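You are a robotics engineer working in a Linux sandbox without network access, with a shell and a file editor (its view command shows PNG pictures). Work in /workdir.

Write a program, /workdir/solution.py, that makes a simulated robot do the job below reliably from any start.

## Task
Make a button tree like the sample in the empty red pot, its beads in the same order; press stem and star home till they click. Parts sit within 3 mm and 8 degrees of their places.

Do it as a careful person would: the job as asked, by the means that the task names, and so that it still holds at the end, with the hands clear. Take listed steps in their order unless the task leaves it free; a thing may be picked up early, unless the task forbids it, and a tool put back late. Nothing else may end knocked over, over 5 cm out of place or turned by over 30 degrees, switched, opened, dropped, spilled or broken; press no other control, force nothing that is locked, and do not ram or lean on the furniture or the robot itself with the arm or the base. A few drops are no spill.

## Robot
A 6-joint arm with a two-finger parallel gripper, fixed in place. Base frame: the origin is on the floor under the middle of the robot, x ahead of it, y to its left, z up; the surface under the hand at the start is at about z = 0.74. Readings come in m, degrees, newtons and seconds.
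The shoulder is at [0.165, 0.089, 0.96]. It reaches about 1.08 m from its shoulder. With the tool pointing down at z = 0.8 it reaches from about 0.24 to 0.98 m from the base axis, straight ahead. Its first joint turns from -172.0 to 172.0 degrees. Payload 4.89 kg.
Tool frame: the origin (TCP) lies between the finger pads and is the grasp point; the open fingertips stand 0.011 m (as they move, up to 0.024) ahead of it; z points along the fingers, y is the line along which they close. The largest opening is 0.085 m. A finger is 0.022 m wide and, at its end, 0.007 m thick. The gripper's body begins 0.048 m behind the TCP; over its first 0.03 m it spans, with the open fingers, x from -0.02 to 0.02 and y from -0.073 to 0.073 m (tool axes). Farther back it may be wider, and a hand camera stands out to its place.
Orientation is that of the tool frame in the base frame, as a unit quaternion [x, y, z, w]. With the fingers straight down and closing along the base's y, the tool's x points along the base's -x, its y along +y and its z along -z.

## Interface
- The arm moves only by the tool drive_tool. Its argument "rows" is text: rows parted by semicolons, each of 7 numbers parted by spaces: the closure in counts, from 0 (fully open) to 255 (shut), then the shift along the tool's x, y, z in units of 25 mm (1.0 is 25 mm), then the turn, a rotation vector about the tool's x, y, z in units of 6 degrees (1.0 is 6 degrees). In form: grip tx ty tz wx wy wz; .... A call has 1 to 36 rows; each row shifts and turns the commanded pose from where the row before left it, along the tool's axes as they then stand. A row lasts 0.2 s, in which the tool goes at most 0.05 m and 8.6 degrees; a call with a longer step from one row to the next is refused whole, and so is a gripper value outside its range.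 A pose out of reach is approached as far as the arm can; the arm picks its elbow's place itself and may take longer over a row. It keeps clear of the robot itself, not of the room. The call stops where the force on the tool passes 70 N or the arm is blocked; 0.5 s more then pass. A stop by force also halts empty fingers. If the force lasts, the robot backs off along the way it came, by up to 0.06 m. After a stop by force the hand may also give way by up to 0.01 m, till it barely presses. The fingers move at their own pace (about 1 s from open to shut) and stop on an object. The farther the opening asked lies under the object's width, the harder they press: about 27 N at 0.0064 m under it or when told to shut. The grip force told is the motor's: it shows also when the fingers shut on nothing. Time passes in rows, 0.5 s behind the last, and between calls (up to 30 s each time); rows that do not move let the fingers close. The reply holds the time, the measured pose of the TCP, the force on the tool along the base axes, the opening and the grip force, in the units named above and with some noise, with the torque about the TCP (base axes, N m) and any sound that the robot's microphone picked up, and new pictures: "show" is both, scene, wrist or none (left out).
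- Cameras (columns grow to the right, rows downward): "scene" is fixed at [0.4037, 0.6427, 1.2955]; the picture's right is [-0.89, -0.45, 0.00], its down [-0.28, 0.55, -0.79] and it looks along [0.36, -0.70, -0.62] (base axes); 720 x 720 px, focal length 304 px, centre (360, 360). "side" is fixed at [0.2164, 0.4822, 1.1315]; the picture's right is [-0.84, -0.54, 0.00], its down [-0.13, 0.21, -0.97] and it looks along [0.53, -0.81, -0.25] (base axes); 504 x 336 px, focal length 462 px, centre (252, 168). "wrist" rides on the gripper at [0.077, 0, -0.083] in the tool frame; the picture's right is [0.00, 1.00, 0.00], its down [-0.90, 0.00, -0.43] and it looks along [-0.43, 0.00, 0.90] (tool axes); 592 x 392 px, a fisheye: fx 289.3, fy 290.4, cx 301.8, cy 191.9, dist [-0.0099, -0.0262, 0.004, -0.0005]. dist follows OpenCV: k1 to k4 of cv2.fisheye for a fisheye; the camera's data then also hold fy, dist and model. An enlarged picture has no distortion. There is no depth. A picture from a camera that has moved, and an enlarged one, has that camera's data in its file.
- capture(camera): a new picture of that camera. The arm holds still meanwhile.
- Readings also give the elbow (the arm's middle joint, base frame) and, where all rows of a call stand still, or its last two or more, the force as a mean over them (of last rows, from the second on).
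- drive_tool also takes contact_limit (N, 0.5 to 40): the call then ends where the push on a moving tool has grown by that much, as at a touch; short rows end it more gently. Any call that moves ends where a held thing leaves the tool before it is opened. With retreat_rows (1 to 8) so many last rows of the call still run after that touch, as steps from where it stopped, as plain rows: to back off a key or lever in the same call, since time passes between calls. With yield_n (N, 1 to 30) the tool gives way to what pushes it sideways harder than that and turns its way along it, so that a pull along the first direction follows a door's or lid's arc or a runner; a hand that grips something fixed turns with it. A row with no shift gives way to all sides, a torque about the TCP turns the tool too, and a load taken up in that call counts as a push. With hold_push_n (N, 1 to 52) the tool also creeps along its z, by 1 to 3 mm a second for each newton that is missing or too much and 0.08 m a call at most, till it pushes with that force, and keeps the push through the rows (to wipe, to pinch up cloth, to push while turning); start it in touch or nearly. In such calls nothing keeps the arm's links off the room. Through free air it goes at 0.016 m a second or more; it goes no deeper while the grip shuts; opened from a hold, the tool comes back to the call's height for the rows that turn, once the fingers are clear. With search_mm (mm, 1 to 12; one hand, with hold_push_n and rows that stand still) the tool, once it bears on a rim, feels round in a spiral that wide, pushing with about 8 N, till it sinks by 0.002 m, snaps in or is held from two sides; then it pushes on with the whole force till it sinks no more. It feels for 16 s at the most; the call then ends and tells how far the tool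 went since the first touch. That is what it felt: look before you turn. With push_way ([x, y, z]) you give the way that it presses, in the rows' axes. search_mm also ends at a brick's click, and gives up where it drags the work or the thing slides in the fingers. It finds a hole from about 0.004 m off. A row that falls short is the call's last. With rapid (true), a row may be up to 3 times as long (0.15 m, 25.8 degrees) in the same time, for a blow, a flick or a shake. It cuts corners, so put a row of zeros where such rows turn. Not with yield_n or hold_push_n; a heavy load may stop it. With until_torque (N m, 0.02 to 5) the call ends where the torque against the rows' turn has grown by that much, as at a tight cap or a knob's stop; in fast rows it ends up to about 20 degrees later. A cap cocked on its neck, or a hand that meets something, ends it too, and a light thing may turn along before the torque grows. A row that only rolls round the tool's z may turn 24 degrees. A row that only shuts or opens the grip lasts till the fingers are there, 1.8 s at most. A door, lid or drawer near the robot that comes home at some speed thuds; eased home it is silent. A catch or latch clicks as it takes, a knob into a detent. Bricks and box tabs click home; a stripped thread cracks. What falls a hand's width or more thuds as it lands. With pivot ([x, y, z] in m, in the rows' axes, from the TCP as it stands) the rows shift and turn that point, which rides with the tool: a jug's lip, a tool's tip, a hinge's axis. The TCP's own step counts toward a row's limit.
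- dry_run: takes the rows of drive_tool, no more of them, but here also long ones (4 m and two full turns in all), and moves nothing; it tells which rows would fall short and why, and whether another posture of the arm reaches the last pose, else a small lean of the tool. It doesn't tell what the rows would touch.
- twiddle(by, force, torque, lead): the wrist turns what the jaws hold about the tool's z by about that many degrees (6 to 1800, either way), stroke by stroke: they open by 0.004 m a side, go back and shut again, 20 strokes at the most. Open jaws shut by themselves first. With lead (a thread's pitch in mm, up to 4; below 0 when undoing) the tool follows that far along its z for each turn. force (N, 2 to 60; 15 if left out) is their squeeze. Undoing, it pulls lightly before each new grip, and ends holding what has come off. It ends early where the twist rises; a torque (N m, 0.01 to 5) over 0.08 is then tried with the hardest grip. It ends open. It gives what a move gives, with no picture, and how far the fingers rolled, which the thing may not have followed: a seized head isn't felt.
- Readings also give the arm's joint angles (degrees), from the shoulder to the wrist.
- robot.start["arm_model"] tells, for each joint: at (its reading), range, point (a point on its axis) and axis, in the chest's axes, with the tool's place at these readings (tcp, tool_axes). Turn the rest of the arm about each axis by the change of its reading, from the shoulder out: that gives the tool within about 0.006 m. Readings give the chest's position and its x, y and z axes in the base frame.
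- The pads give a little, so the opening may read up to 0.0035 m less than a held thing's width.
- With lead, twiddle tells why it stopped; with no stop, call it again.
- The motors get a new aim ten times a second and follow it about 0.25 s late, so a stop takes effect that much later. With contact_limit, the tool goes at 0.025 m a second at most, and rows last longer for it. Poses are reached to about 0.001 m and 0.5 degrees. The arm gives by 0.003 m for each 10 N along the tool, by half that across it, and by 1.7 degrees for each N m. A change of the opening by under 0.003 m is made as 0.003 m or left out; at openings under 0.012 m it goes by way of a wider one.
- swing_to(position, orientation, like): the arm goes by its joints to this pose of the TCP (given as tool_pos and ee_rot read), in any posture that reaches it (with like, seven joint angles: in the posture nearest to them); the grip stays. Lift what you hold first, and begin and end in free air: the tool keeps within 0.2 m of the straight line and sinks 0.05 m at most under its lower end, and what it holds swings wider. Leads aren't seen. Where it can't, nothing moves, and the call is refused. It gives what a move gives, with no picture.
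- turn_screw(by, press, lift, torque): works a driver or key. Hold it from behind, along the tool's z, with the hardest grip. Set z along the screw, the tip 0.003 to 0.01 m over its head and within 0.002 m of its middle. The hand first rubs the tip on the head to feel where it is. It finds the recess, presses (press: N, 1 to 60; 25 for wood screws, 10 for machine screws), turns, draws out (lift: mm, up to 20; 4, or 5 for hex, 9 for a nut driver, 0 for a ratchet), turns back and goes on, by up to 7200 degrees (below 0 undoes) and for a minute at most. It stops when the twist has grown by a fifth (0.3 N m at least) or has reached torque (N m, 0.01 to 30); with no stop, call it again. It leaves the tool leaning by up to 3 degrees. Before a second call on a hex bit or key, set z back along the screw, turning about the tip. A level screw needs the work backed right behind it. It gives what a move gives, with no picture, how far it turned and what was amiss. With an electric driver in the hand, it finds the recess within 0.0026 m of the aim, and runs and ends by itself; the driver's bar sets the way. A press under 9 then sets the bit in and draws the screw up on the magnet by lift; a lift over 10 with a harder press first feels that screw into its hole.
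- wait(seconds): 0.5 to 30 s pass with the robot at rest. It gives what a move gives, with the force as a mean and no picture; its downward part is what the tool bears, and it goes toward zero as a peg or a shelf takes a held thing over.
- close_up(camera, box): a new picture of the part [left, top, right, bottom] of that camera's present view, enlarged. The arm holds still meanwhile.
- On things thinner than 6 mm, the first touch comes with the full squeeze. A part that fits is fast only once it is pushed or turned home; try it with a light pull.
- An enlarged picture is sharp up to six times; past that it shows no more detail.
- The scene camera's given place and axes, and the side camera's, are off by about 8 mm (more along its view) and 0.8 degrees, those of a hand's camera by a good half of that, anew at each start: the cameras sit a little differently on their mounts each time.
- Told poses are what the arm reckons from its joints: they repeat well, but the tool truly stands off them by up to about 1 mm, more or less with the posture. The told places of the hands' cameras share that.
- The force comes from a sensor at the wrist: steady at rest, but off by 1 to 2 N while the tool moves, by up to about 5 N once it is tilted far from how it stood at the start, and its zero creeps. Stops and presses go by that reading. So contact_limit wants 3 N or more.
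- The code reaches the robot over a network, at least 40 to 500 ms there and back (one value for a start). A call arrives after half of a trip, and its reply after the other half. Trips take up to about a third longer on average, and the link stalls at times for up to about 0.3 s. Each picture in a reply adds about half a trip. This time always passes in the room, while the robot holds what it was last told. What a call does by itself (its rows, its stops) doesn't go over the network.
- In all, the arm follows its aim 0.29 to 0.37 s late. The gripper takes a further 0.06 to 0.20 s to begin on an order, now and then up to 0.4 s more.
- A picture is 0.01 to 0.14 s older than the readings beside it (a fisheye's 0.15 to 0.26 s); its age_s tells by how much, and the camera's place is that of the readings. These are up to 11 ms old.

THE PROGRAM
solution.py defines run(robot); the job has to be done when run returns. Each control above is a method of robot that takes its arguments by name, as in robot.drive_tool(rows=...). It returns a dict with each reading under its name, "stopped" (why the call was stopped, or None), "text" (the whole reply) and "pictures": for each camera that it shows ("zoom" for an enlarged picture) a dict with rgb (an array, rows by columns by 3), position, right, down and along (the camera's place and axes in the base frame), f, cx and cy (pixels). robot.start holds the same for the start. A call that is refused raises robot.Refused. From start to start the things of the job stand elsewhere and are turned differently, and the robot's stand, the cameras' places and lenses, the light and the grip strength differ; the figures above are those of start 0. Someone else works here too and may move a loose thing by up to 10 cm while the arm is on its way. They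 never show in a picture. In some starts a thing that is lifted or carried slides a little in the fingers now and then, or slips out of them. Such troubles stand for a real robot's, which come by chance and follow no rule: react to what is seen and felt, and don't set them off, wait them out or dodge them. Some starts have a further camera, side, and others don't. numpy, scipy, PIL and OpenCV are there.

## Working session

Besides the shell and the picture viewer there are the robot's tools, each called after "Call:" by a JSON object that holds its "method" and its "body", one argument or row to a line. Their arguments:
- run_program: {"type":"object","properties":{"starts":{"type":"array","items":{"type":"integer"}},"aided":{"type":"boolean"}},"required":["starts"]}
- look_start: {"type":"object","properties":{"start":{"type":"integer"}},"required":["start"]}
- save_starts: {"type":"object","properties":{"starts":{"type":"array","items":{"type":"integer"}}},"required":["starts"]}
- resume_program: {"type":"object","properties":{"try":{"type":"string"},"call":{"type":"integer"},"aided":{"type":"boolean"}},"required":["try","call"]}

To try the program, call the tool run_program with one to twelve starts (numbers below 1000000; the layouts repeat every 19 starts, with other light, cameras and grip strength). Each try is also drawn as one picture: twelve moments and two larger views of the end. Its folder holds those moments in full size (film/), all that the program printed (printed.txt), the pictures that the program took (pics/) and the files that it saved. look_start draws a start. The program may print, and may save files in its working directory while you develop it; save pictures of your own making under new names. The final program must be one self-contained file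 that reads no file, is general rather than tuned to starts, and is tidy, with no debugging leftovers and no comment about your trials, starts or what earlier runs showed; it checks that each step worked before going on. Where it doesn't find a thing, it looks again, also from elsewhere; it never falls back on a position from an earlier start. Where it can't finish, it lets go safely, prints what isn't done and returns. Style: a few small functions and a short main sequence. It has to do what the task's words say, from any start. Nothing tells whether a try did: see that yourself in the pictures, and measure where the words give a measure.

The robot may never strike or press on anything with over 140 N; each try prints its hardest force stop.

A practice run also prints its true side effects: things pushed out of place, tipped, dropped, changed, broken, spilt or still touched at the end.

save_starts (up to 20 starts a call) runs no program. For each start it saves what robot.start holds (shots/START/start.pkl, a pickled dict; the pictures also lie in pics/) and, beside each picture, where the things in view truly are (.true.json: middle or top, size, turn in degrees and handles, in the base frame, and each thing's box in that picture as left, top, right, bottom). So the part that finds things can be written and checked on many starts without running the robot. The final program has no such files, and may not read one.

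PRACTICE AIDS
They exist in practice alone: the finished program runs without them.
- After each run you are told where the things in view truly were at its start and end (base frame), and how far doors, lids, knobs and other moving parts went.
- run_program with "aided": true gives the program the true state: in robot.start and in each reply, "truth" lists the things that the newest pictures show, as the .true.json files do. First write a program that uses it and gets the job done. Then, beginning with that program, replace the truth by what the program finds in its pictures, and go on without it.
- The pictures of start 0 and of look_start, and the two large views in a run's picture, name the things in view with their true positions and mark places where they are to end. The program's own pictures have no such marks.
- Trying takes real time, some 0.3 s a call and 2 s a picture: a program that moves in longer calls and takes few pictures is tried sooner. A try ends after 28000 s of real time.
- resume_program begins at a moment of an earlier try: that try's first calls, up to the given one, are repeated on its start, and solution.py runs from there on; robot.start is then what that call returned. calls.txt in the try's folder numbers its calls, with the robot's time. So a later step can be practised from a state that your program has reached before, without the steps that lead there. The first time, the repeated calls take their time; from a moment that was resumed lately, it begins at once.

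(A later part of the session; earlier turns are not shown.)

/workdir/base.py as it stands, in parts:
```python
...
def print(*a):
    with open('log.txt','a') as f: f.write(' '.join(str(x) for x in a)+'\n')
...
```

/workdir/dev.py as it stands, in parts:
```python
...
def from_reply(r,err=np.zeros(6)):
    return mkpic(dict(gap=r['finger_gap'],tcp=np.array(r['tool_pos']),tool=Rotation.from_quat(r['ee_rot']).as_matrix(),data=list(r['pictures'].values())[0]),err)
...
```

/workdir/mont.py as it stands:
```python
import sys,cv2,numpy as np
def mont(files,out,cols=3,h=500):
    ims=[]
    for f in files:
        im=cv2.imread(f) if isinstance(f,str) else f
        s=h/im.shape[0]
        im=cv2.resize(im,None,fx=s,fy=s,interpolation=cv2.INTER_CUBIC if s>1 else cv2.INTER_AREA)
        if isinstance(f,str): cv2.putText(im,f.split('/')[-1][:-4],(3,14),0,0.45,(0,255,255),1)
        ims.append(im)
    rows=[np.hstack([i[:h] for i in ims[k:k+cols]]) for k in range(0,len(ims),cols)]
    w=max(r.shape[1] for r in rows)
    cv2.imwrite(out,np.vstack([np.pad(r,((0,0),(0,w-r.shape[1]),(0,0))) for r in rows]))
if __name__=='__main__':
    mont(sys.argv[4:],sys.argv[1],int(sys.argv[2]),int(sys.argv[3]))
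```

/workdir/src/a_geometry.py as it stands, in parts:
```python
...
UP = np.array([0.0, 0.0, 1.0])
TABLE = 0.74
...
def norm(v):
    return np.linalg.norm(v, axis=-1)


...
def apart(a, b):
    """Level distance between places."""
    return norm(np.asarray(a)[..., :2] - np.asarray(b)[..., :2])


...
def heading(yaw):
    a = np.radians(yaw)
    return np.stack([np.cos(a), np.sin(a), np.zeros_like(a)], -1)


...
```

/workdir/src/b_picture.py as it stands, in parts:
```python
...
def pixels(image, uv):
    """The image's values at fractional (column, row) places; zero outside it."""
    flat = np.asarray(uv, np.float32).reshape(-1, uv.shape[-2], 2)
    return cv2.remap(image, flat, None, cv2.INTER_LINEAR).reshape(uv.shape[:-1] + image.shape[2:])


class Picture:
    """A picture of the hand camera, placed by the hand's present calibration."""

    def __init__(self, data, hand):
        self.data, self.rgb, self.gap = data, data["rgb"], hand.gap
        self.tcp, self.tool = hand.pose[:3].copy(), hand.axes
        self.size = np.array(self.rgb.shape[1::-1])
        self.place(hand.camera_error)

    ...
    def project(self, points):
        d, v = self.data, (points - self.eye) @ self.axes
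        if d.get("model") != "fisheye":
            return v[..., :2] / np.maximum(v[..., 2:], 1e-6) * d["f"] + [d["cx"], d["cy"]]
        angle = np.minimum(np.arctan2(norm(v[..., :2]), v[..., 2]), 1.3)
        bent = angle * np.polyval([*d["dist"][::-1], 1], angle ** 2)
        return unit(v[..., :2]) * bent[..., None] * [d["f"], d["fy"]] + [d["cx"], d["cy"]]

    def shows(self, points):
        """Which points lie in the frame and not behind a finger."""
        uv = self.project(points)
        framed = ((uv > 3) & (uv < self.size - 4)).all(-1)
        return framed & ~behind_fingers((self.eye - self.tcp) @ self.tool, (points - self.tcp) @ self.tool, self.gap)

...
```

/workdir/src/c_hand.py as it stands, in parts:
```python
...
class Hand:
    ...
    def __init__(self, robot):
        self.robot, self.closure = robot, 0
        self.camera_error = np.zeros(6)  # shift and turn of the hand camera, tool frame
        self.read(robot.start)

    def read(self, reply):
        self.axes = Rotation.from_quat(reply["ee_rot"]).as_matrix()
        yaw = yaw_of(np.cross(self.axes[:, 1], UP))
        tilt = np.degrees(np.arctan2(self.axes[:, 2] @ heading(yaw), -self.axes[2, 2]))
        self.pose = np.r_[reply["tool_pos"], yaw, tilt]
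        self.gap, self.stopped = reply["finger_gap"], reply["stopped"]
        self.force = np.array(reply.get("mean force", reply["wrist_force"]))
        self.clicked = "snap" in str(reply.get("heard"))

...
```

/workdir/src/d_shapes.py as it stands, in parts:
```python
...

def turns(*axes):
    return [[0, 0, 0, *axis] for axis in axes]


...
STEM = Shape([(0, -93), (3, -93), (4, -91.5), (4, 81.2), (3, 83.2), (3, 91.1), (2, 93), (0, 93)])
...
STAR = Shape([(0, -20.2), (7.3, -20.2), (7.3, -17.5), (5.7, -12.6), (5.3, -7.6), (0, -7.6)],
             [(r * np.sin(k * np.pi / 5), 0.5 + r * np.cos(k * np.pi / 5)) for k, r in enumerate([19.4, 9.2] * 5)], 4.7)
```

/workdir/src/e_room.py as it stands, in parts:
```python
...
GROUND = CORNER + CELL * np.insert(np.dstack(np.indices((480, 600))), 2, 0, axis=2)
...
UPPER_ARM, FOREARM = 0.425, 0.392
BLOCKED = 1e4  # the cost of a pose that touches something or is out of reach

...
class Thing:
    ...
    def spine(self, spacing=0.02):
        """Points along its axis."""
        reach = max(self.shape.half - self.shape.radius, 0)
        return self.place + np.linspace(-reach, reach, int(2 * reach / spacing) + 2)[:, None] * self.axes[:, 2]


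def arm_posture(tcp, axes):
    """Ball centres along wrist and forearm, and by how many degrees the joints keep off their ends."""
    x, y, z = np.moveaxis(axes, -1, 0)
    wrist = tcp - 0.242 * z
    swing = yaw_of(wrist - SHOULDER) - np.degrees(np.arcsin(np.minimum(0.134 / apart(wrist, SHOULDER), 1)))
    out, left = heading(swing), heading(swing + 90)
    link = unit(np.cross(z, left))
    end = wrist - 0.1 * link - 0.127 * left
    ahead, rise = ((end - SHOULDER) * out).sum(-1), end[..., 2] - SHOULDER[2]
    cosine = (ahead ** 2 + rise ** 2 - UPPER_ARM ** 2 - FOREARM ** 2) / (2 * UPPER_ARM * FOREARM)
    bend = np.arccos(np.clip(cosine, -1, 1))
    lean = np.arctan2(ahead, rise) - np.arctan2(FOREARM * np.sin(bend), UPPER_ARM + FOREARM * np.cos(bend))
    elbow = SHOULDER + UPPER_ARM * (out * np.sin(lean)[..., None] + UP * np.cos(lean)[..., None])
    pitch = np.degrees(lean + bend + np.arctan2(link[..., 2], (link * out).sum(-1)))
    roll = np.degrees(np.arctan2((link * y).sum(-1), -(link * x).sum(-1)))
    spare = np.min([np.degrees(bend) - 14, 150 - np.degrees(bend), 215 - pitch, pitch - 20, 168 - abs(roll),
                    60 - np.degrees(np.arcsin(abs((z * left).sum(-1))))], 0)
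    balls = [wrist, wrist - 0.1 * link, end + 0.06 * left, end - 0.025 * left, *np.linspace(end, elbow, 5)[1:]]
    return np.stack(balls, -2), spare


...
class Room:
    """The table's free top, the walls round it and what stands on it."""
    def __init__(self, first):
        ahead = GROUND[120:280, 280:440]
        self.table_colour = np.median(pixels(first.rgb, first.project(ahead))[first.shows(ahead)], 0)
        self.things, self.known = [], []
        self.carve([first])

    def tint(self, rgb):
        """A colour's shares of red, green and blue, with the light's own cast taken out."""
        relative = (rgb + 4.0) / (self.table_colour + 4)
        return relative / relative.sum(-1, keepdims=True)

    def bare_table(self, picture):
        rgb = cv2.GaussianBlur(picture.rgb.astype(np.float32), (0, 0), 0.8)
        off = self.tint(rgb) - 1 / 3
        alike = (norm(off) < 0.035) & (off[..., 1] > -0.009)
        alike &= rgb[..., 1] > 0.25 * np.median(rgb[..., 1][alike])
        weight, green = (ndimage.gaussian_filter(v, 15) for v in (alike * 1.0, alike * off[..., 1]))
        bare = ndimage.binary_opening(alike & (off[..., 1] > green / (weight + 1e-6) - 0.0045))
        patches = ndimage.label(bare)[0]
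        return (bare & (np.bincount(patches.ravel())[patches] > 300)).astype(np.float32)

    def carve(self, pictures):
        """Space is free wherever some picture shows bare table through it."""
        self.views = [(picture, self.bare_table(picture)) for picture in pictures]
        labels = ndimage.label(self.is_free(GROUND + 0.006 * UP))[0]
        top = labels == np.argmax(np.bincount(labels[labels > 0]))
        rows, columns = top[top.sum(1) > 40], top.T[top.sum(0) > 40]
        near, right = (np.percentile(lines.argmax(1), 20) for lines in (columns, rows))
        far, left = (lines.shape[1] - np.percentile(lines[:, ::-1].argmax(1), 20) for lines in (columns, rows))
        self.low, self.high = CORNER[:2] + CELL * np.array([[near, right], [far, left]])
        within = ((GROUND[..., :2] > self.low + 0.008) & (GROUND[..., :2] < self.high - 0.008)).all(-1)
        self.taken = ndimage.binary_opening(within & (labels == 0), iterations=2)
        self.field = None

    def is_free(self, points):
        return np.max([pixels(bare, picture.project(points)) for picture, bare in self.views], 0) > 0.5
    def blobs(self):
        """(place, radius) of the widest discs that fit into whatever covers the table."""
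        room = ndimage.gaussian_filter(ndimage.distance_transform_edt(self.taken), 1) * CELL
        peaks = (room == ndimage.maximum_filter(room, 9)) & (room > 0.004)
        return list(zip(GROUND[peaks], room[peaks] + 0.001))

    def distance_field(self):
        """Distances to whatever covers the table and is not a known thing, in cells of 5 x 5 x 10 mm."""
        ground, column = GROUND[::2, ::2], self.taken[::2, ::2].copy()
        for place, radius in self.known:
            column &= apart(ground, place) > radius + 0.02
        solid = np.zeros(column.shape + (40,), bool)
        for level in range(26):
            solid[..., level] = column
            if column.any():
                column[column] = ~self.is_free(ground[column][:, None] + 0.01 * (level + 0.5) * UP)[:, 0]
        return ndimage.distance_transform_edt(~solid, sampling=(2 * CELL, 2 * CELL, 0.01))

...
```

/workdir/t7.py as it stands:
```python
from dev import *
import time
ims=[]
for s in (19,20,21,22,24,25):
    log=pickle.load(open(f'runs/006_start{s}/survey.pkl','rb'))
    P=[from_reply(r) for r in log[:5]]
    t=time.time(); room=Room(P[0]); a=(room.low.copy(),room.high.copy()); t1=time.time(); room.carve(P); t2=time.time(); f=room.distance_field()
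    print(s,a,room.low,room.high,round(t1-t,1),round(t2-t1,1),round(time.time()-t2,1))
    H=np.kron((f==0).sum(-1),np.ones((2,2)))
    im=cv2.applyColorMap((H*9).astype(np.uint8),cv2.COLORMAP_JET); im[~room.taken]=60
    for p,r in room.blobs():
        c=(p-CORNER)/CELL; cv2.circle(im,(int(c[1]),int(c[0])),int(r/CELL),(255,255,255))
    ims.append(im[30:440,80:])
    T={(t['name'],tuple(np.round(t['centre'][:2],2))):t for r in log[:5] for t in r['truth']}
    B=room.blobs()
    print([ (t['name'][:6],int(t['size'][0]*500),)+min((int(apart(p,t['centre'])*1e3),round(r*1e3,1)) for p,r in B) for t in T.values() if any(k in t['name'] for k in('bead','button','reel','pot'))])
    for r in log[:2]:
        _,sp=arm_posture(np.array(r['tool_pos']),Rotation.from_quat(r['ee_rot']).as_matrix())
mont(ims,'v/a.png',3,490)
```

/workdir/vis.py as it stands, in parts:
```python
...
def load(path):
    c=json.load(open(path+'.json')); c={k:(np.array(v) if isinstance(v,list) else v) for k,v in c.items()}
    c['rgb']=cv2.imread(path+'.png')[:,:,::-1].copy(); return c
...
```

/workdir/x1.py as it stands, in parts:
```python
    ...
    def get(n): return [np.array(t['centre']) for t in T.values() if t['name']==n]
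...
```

View /workdir/v/a.png

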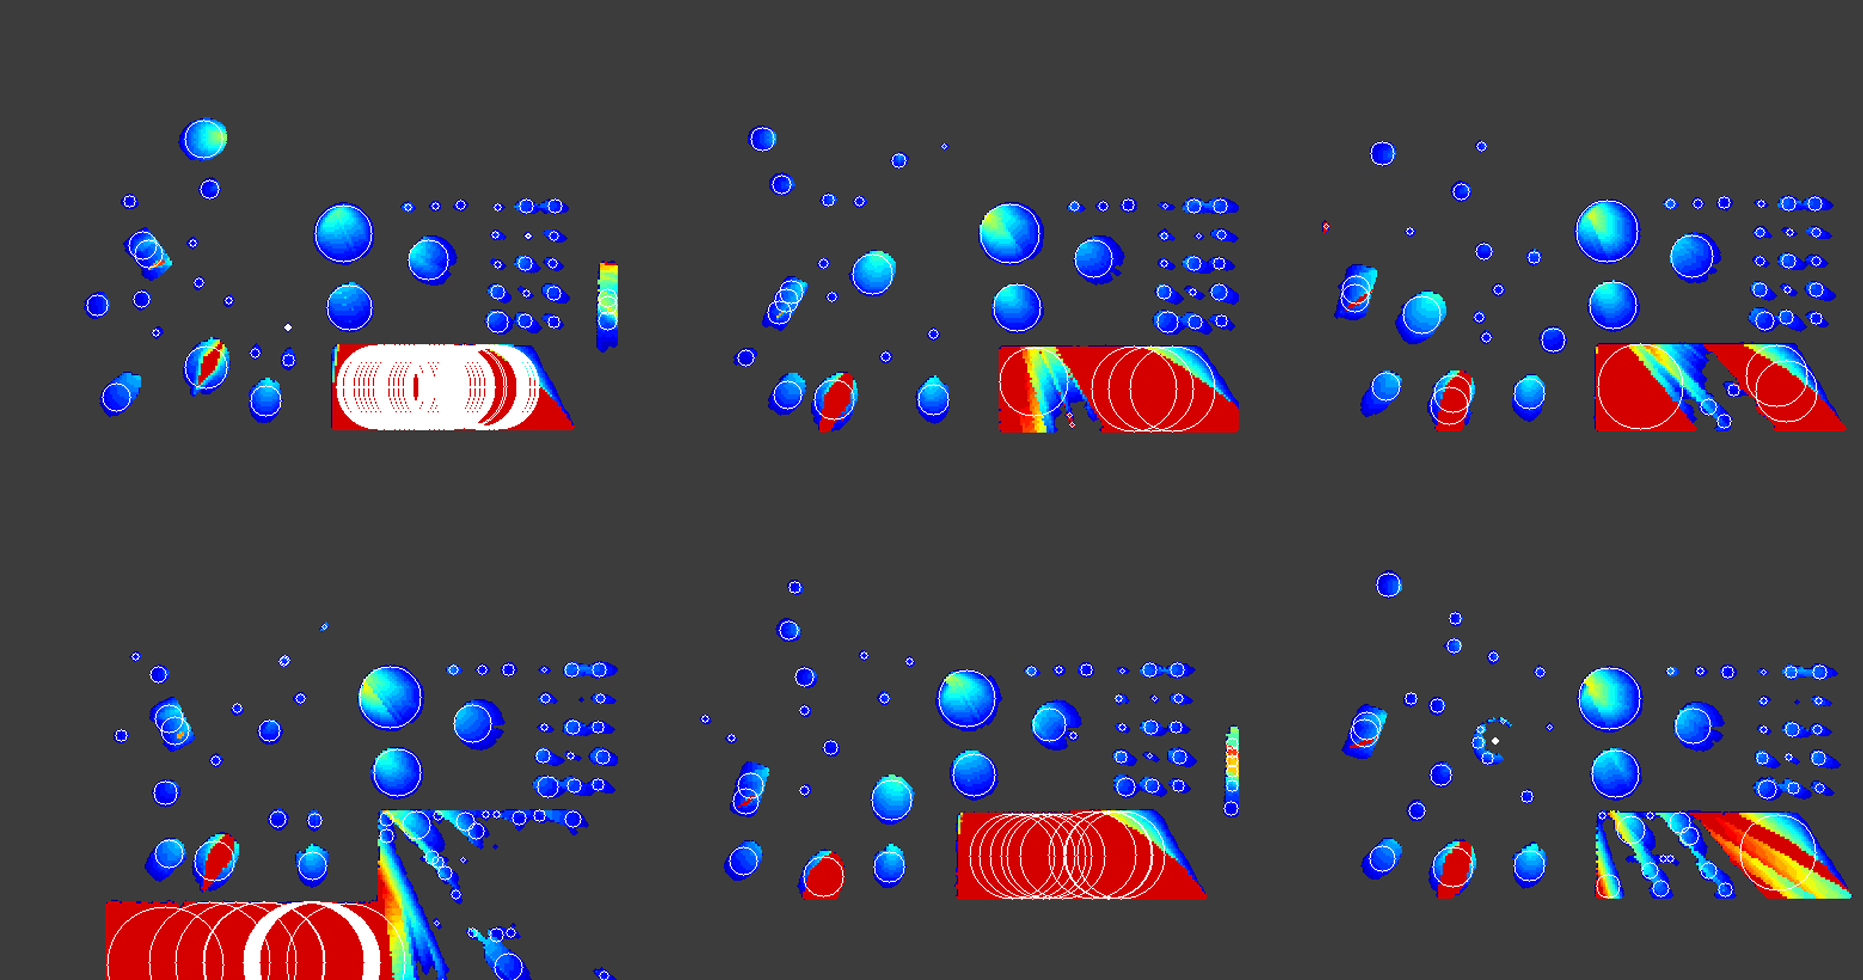

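```bash
cd /workdir && python3 - <<'E'
s=open('src/e_room.py').read()
s=s.replace('''        alike &= rgb[..., 1] > 0.25 * np.median(rgb[..., 1][alike])
''','''        light = rgb[..., 1] / np.median(rgb[..., 1][alike])
        alike &= (light > 0.25) & (light < 1.2 * ndimage.grey_opening(light, 15)) & (light < 1.5) & (rgb.max(-1) < 225)
''')
s=s.replace("peaks = (room == ndimage.maximum_filter(room, 9)) & (room > 0.004)","peaks = (room == ndimage.maximum_filter(room, 9)) & (room > 0.003) & (room < 0.055)")
open('src/e_room.py','w').write(s)
E
python3 t7.py | sed 's/np.float64//g'
```

```text
19 (array([ 0.3275, -0.57  ]), array([1.075, 0.6  ])) [ 0.3  -0.58] [1.0825 0.6   ] 0.1 0.5 0.4
[('empty ', 44, 8, (42.5)), ('trunk ', 15, 9, (14.9)), ('larges', 29, 10, (24.5)), ('barrel', 9, 3, (10.8)), ('large ', 25, 6, (20.9)), ('barrel', 9, 2, (6.5)), ('medium', 21, 7, (18.8)), ('barrel', 9, 3, (9.8)), ('small ', 18, 8, (14.8)), ('barrel', 9, 4, (10.7)), ('smalle', 14, 6, (9.9)), ('barrel', 9, 4, (11.0)), ('sample', 44, 22, (45.6))]
20 (array([ 0.335, -0.485]), array([1.0775, 0.6   ])) [ 0.3  -0.49] [1.0875 0.6   ] 0.1 0.5 0.3
[('empty ', 44, 18, (43.4)), ('trunk ', 15, 6, (12.6)), ('larges', 29, 5, (26.2)), ('barrel', 9, 2, (11.2)), ('large ', 25, 5, (22.3)), ('barrel', 9, 3, (6.0)), ('medium', 21, 5, (19.6)), ('barrel', 9, 4, (10.0)), ('small ', 18, 6, (15.3)), ('barrel', 9, 3, (11.6)), ('smalle', 14, 4, (11.6)), ('barrel', 9, 3, (10.5))]
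21 (array([ 0.33  , -0.5375]), array([1.08, 0.6 ])) [ 0.295  -0.5425] [1.085 0.6  ] 0.1 0.5 0.3
[('empty ', 44, 12, (41.4)), ('trunk ', 15, 3, (14.2)), ('larges', 29, 4, (26.5)), ('barrel', 9, 5, (11.8)), ('large ', 25, 4, (25.2)), ('barrel', 9, 6, (8.4)), ('medium', 21, 2, (19.6)), ('barrel', 9, 4, (11.7)), ('small ', 18, 3, (17.5)), ('barrel', 9, 2, (10.7)), ('smalle', 14, 8, (7.5)), ('barrel', 9, 3, (12.3))]
22 (array([ 0.3325, -0.4875]), array([1.03, 0.6 ])) [ 0.245 -0.49 ] [1.035 0.6  ] 0.1 0.5 0.3
[('empty ', 44, 1, (39.7)), ('trunk ', 15, 3, (15.2)), ('larges', 29, 3, (26.7)), ('barrel', 9, 3, (11.9)), ('large ', 25, 2, (24.5)), ('barrel', 9, 2, (9.1)), ('medium', 21, 2, (20.4)), ('barrel', 9, 3, (10.9)), ('small ', 18, 1, (18.2)), ('barrel', 9, 2, (11.0)), ('smalle', 14, 2, (13.7)), ('barrel', 9, 1, (11.5)), ('sample', 44, 21, (42.8))]
24 (array([ 0.3275, -0.565 ]), array([1.0275, 0.6   ])) [ 0.2475 -0.5775] [1.04 0.6 ] 0.1 0.5 0.3
[('empty ', 44, 18, (43.5)), ('trunk ', 15, 9, (12.2)), ('larges', 29, 11, (22.4)), ('barrel', 9, 7, (8.8)), ('large ', 25, 8, (20.8)), ('barrel', 9, 11, (9.4)), ('medium', 21, 7, (15.8)), ('barrel', 9, 10, (11.1)), ('small ', 18, 10, (13.7)), ('barrel', 9, 8, (8.4)), ('smalle', 14, 13, (9.0)), ('barrel', 9, 8, (11.2))]
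25 (array([ 0.33, -0.53]), array([1.03, 0.6 ])) [ 0.2475 -0.54  ] [1.0375 0.6   ] 0.1 0.5 0.3
[('empty ', 44, 7, (42.3)), ('trunk ', 15, 1, (15.4)), ('larges', 29, 3, (26.3)), ('barrel', 9, 2, (12.9)), ('large ', 25, 1, (23.6)), ('barrel', 9, 1, (7.6)), ('medium', 21, 3, (19.4)), ('barrel', 9, 1, (10.5)), ('small ', 18, 2, (16.5)), ('barrel', 9, 1, (11.5)), ('smalle', 14, 1, (13.0)), ('barrel', 9, 1, (13.3))]
```

View /workdir/v/a.png

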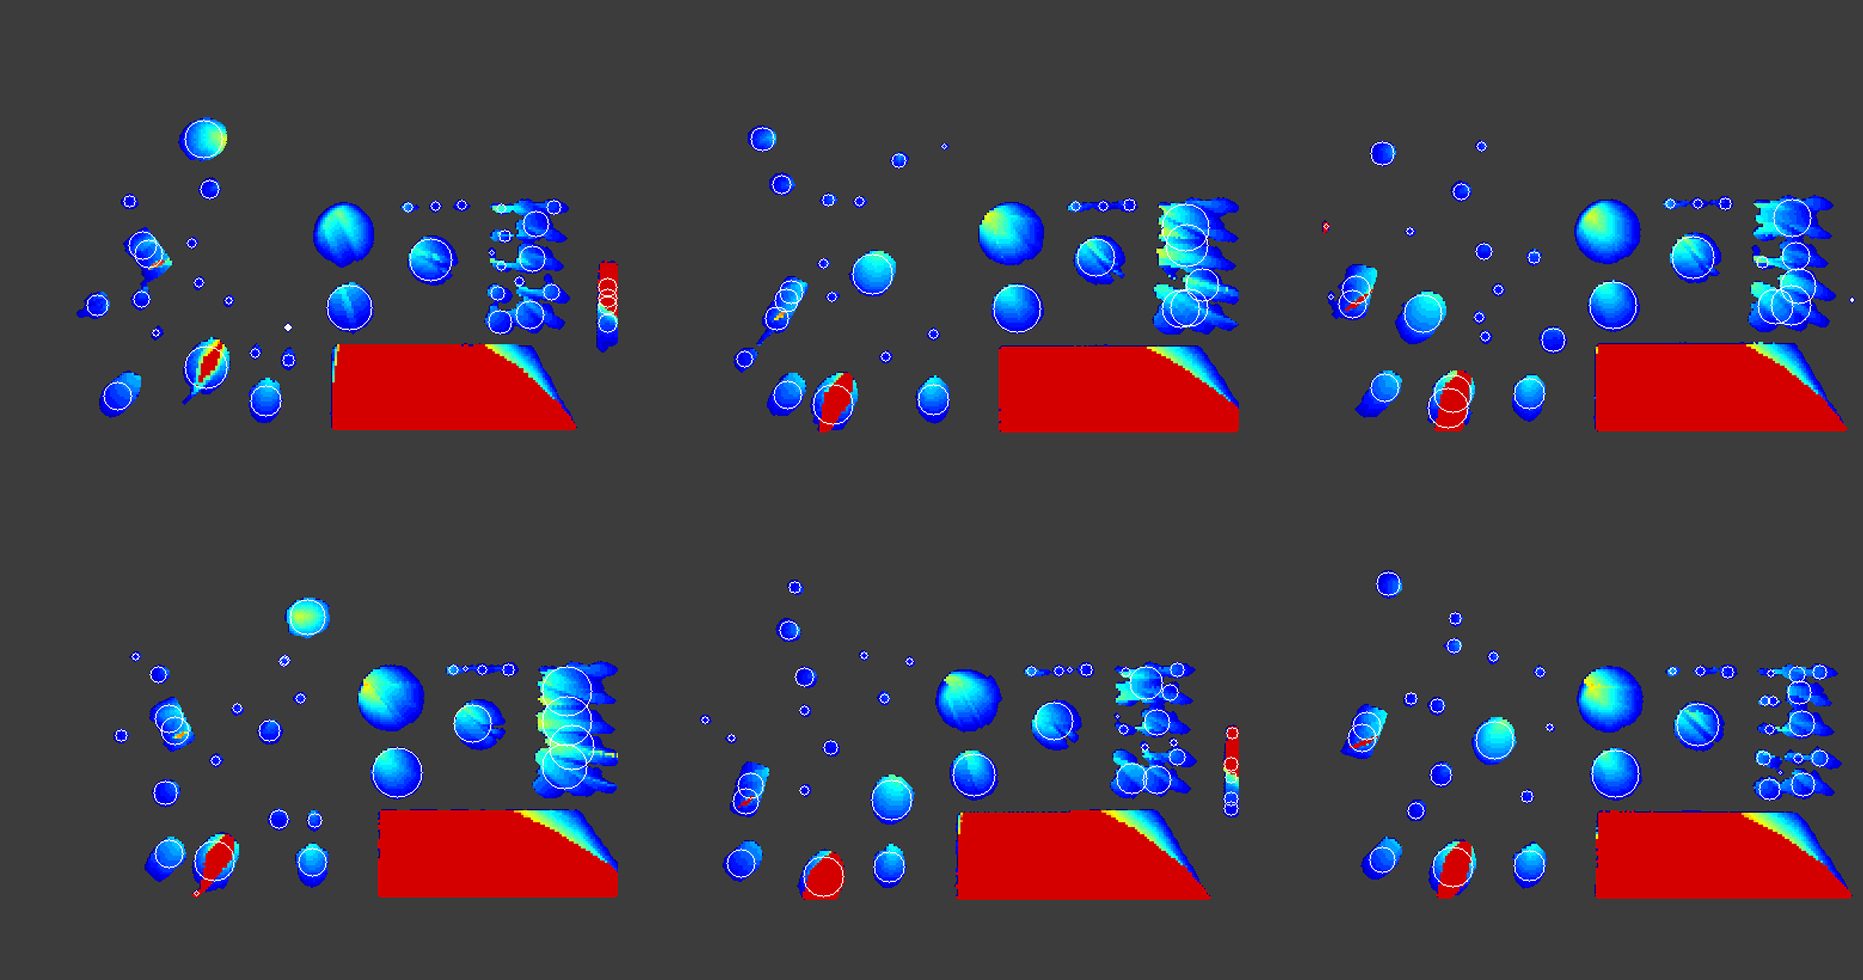

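```bash
cd /workdir && python3 - <<'E'
s=open('src/e_room.py').read()
s=s.replace("        self.things, self.known = [], []\n        self.carve([first])\n","""        self.things = []
        self.carve([first])
        covered = GROUND[self.taken]
        self.middle = np.median(covered[self.share(is_green, covered + 0.009 * UP) > 0.5], 0)
""")
s=s.replace("""        self.field = None

    def is_free""","""        self.lids, self.field = [], None
        for thing in list(self.things):
            self.note(thing)

    def note(self, thing):
        \"\"\"Takes a measured thing in place of its rough outline; of the star's holder, the foot stays.\"\"\"
        self.things = [other for other in self.things if other is not thing] + [thing]
        self.lids += [(spot, thing.shape.radius + 0.02, 0) for spot in thing.spine() if thing.shape is not STEM]
        if thing.shape is STAR:
            self.lids[-2:] = [(thing.place, 0.1, thing.place[2] - STAR.half - TABLE)]
        self.field = None

    def share(self, test, points):
        \"\"\"In what share of the views the colour at each point passes the test.\"\"\"
        shown = np.array([picture.shows(points) for picture, _ in self.views])
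        passed = [test(self.tint(pixels(picture.rgb, picture.project(points)))) for picture, _ in self.views]
        return (shown & passed).sum(0) / (shown.sum(0) + 0.5)

    def is_free""")
s=s.replace("""        for place, radius in self.known:
            column &= apart(ground, place) > radius + 0.02
        solid = np.zeros(column.shape + (40,), bool)
        for level in range(26):
            solid[..., level] = column
""","""        lid = np.full(column.shape, TALLEST)
        for place, radius, height in self.lids:
            lid[(apart(ground, place) < radius) & (lid > height)] = height
        solid = np.zeros(column.shape + (40,), bool)
        for level in range(40):
            column &= 0.01 * level < lid
            solid[..., level] = column
""")
s=s.replace("BLOCKED = 1e4","TALLEST = 0.26  # what stands on the table is lower than the hand is at the start\nBLOCKED = 1e4")
s=s.replace("def arm_posture","""def is_green(tint):
    return (tint[..., 1] > 0.43) & (tint[..., 1] > 1.3 * tint[..., 2])


def is_red(tint):
    return (tint[..., 0] > 0.52) & (tint[..., 1] < 1.25 * tint[..., 2])


def is_pale(tint):
    return norm(tint - 1 / 3) < 0.06


def is_wood(tint):
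    return (tint[..., 0] > 0.38) & (tint[..., 0] < 0.55) & (tint[..., 2] < 0.29) & (tint[..., 1] > 0.28)


def is_gold(tint):
    return (tint[..., 2] < 0.17) & (tint[..., 1] > 0.28) & (tint[..., 0] > 0.45)


def arm_posture""")
open('src/e_room.py','w').write(s)
s=open('src/d_shapes.py').read()
s=s.replace('''def turns(*axes):
    return [[0, 0, 0, *axis] for axis in axes]''','''def turns(*axes, arm=(0, 0, 0)):
    """Turns about a pivot from which `arm` leads to the shape's middle."""
    return [[*np.cross(axis, arm), *axis] for axis in axes]''')
open('src/d_shapes.py','w').write(s)
s=open('src/c_hand.py').read()
s=s.replace("        self.robot, self.closure = robot, 0\n","        self.robot, self.closure, self.clicks = robot, 0, 0\n        self.load = None  # the thing held, placed in the tool frame\n")
s=s.replace('self.clicked = "snap" in str(reply.get("heard"))','self.clicks += "snap" in str(reply.get("heard"))')
open('src/c_hand.py','w').write(s)
E
cat > t9.py <<'E'
from dev import *
def ring(r,z): return r*heading(np.arange(0,360,30.))+z*UP
def line(a,b): return np.linspace(a,b,10)[:,None]*UP
for s in (19,20,21,22,24,25):
    log=pickle.load(open(f'runs/006_start{s}/survey.pkl','rb'))
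    P=[from_reply(r) for r in log[:5]]; room=Room(P[0]); room.carve(P)
    T={t['name']:np.array(t['centre']) for r in log[:5] for t in r['truth']}
    C=GROUND[room.taken]; out=[]
    for n,marks in [('empty tree pot',[(is_red,ring(0.0425,0.046)),(is_pale,ring(0.02,0.046))]),('sample',[(is_green,line(0.075,0.175))]),('tree stem',[(is_wood,line(0.06,0.18))]),('tree star',[(is_gold,line(0.035,0.06))])]:
        sc=np.mean([room.share(t,C[:,None]+pr).mean(1) for t,pr in marks],0); i=sc.argmax()
        o=np.where(apart(C,C[i])>0.05,sc,0); j=o.argmax()
        tr=[v for k,v in T.items() if k.startswith(n)]
        out.append(f"{n[-6:]} {sc[i]:.2f} d={apart(C[i],tr[0])*1e3 if tr else -1:.0f} next {o[j]:.2f}@{C[j,:2].round(2)}")
    print(s,room.middle[:2],*out,sep=' | ')
    if s in(19,22):
        for n in ('tree stem','tree star','empty tree pot','stem holder'):
            if n in T: print('   ',n,[room.tint(pixels(p.rgb,p.project(T[n][None]+0.01*UP+[0,0.015*('o' in n),0])[None])[0,0]).round(2).tolist() for p in P[1:]])
E
python3 t9.py
```

```text
Traceback (most recent call last):
  File "/workdir/t9.py", line 6, in <module>
    P=[from_reply(r) for r in log[:5]]; room=Room(P[0]); room.carve(P)
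                                             ~~~~^^^^^^
  File "<string>", line 438, in __init__
  File "<string>", line 482, in share
  File "<string>", line 86, in pixels
cv2.error: OpenCV(4.12.0) /io/opencv/modules/imgproc/src/imgwarp.cpp:1713: error: (-215:Assertion failed) dst.cols < SHRT_MAX && dst.rows < SHRT_MAX && src.cols < SHRT_MAX && src.rows < SHRT_MAX in function 'remap'
```

```bash
cd /workdir && python3 - <<'E'
s=open('src/b_picture.py').read()
a=s.index("    flat = np.asarray"); b=s.index("class Picture")
s=s[:a]+'''    count, depth = uv.size // 2, image.shape[2:]
    sheet = np.resize(uv.astype(np.float32), (count // 512 + 1, 512, 2))
    values = cv2.remap(image, sheet, None, cv2.INTER_LINEAR)
    return values.reshape(-1, *depth)[:count].reshape(uv.shape[:-1] + depth)


'''+s[b:]
open('src/b_picture.py','w').write(s)
s=open('src/e_room.py').read()
s=s.replace("""            if column.any():
                column[column] = ~self.is_free(ground[column][:, None] + 0.01 * (level + 0.5) * UP)[:, 0]""","""            column[column] = ~self.is_free(ground[column] + 0.01 * (level + 0.5) * UP)""")
open('src/e_room.py','w').write(s)
E
time python3 t9.py
```

```text
19 | [ 0.775 -0.365] | ee pot 0.50 d=737 next 0.50@[ 0.46 -0.26] | sample 0.75 d=35 next 0.49@[ 0.94 -0.25] | e stem 0.89 d=17 next 0.69@[ 0.66 -0.01] | e star 0.89 d=16 next 0.36@[ 0.67 -0.05]
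    tree stem [[0.34, 0.31, 0.35], [0.35, 0.34, 0.31], [0.38, 0.33, 0.29], [0.39, 0.33, 0.28]]
    tree star [[0.34, 0.32, 0.35], [0.49, 0.31, 0.19], [0.36, 0.34, 0.3], [0.49, 0.35, 0.16]]
    empty tree pot [[0.34, 0.32, 0.34], [0.31, 0.32, 0.37], [0.31, 0.32, 0.37], [0.35, 0.32, 0.33]]
    stem holder [[0.34, 0.31, 0.34], [0.49, 0.29, 0.23], [0.49, 0.3, 0.22], [0.48, 0.29, 0.22]]
20 | [ 0.56  -0.355] | ee pot 0.58 d=3 next 0.49@[0.93 0.31] | sample 0.81 d=-1 next 0.45@[ 1.03 -0.25] | e stem 0.83 d=7 next 0.72@[0.64 0.06] | e star 0.91 d=3 next 0.40@[0.68 0.06]
21 | [ 0.6887 -0.195 ] | ee pot 0.61 d=5 next 0.50@[0.94 0.25] | sample 0.67 d=-1 next 0.42@[ 1.02 -0.27] | e stem 0.89 d=7 next 0.74@[0.63 0.02] | e star 0.89 d=8 next 0.51@[0.67 0.01]
22 | [ 0.7825 -0.26  ] | ee pot 0.54 d=5 next 0.49@[0.82 0.44] | sample 0.78 d=25 next 0.51@[ 0.96 -0.26] | e stem 0.91 d=4 next 0.69@[0.6  0.06] | e star 0.91 d=5 next 0.44@[0.62 0.06]
    tree stem [[0.4, 0.34, 0.27], [0.41, 0.33, 0.26], [0.41, 0.33, 0.26], [0.41, 0.33, 0.26]]
    tree star [[0.49, 0.34, 0.17], [0.54, 0.37, 0.09], [0.49, 0.36, 0.15], [0.51, 0.37, 0.12]]
    empty tree pot [[0.33, 0.32, 0.35], [0.29, 0.32, 0.39], [0.29, 0.32, 0.39], [0.32, 0.33, 0.35]]
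    stem holder [[0.49, 0.3, 0.21], [0.48, 0.29, 0.23], [0.49, 0.3, 0.21], [0.49, 0.29, 0.22]]
24 | [ 0.5637 -0.315 ] | ee pot 0.52 d=13 next 0.49@[0.89 0.22] | sample 0.69 d=-1 next 0.51@[ 0.98 -0.28] | e stem 0.87 d=16 next 0.70@[ 0.59 -0.01] | e star 0.89 d=17 next 0.36@[ 0.63 -0.04]
25 | [ 0.64   -0.2925] | ee pot 0.52 d=9 next 0.50@[0.81 0.4 ] | sample 0.71 d=-1 next 0.38@[ 0.98 -0.27] | e stem 0.89 d=11 next 0.69@[0.6  0.05] | e star 0.89 d=9 next 0.44@[0.62 0.01]
real	0m24.837s
user	0m21.616s
sys	0m2.123s
```

```bash
cd /workdir && python3 - <<'E'
s=open('src/e_room.py').read()
s=s.replace("return (tint[..., 0] > 0.52) & (tint[..., 1] < 1.25 * tint[..., 2])","return (tint[..., 1] < 0.295) & (tint[..., 0] > 0.39) & (tint[..., 1] < 1.2 * tint[..., 2])")
s=s.replace("norm(tint - 1 / 3) < 0.06","norm(tint - 1 / 3) < 0.09")
s=s.replace("        self.middle = np.median(covered[self.share(is_green, covered + 0.009 * UP) > 0.5], 0)\n","        self.middle = np.percentile(covered[self.share(is_green, covered + 0.009 * UP) > 0.5], [10, 90], 0).mean(0)\n")
open('src/e_room.py','w').write(s)
s=open('t9.py').read()
s=s.replace("np.mean([room.share","np.prod([room.share").replace("line(0.06,0.18)","line(0.11,0.185)").replace("if s in(19,22)","if 0")
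open('t9.py','w').write(s)
E
time python3 t9.py
```

```text
19 | [ 0.7163 -0.2438] | ee pot 0.39 d=8 next 0.21@[ 0.91 -0.26] | sample 0.75 d=35 next 0.49@[ 0.94 -0.25] | e stem 0.89 d=12 next 0.64@[ 0.66 -0.01] | e star 0.89 d=16 next 0.36@[ 0.67 -0.05]
20 | [ 0.6937 -0.1587] | ee pot 0.56 d=6 next 0.32@[ 0.99 -0.24] | sample 0.81 d=-1 next 0.45@[ 1.03 -0.25] | e stem 0.75 d=8 next 0.63@[0.62 0.08] | e star 0.91 d=3 next 0.40@[0.68 0.06]
21 | [ 0.695  -0.1771] | ee pot 0.63 d=5 next 0.33@[ 0.99 -0.26] | sample 0.67 d=-1 next 0.42@[ 1.02 -0.27] | e stem 0.89 d=11 next 0.66@[0.66 0.03] | e star 0.89 d=8 next 0.51@[0.67 0.01]
22 | [ 0.7789 -0.1363] | ee pot 0.67 d=3 next 0.30@[ 0.93 -0.24] | sample 0.78 d=25 next 0.51@[ 0.96 -0.26] | e stem 0.91 d=4 next 0.57@[0.6  0.06] | e star 0.91 d=5 next 0.44@[0.62 0.06]
24 | [ 0.5787 -0.175 ] | ee pot 0.41 d=9 next 0.25@[ 0.96 -0.27] | sample 0.69 d=-1 next 0.51@[ 0.98 -0.28] | e stem 0.82 d=16 next 0.62@[ 0.63 -0.  ] | e star 0.89 d=17 next 0.36@[ 0.63 -0.04]
25 | [ 0.6081 -0.1712] | ee pot 0.61 d=1 next 0.28@[ 0.94 -0.25] | sample 0.71 d=-1 next 0.38@[ 0.98 -0.27] | e stem 0.89 d=4 next 0.61@[0.58 0.02] | e star 0.89 d=9 next 0.44@[0.62 0.01]
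real	0m23.910s
user	0m21.463s
sys	0m2.134s
```

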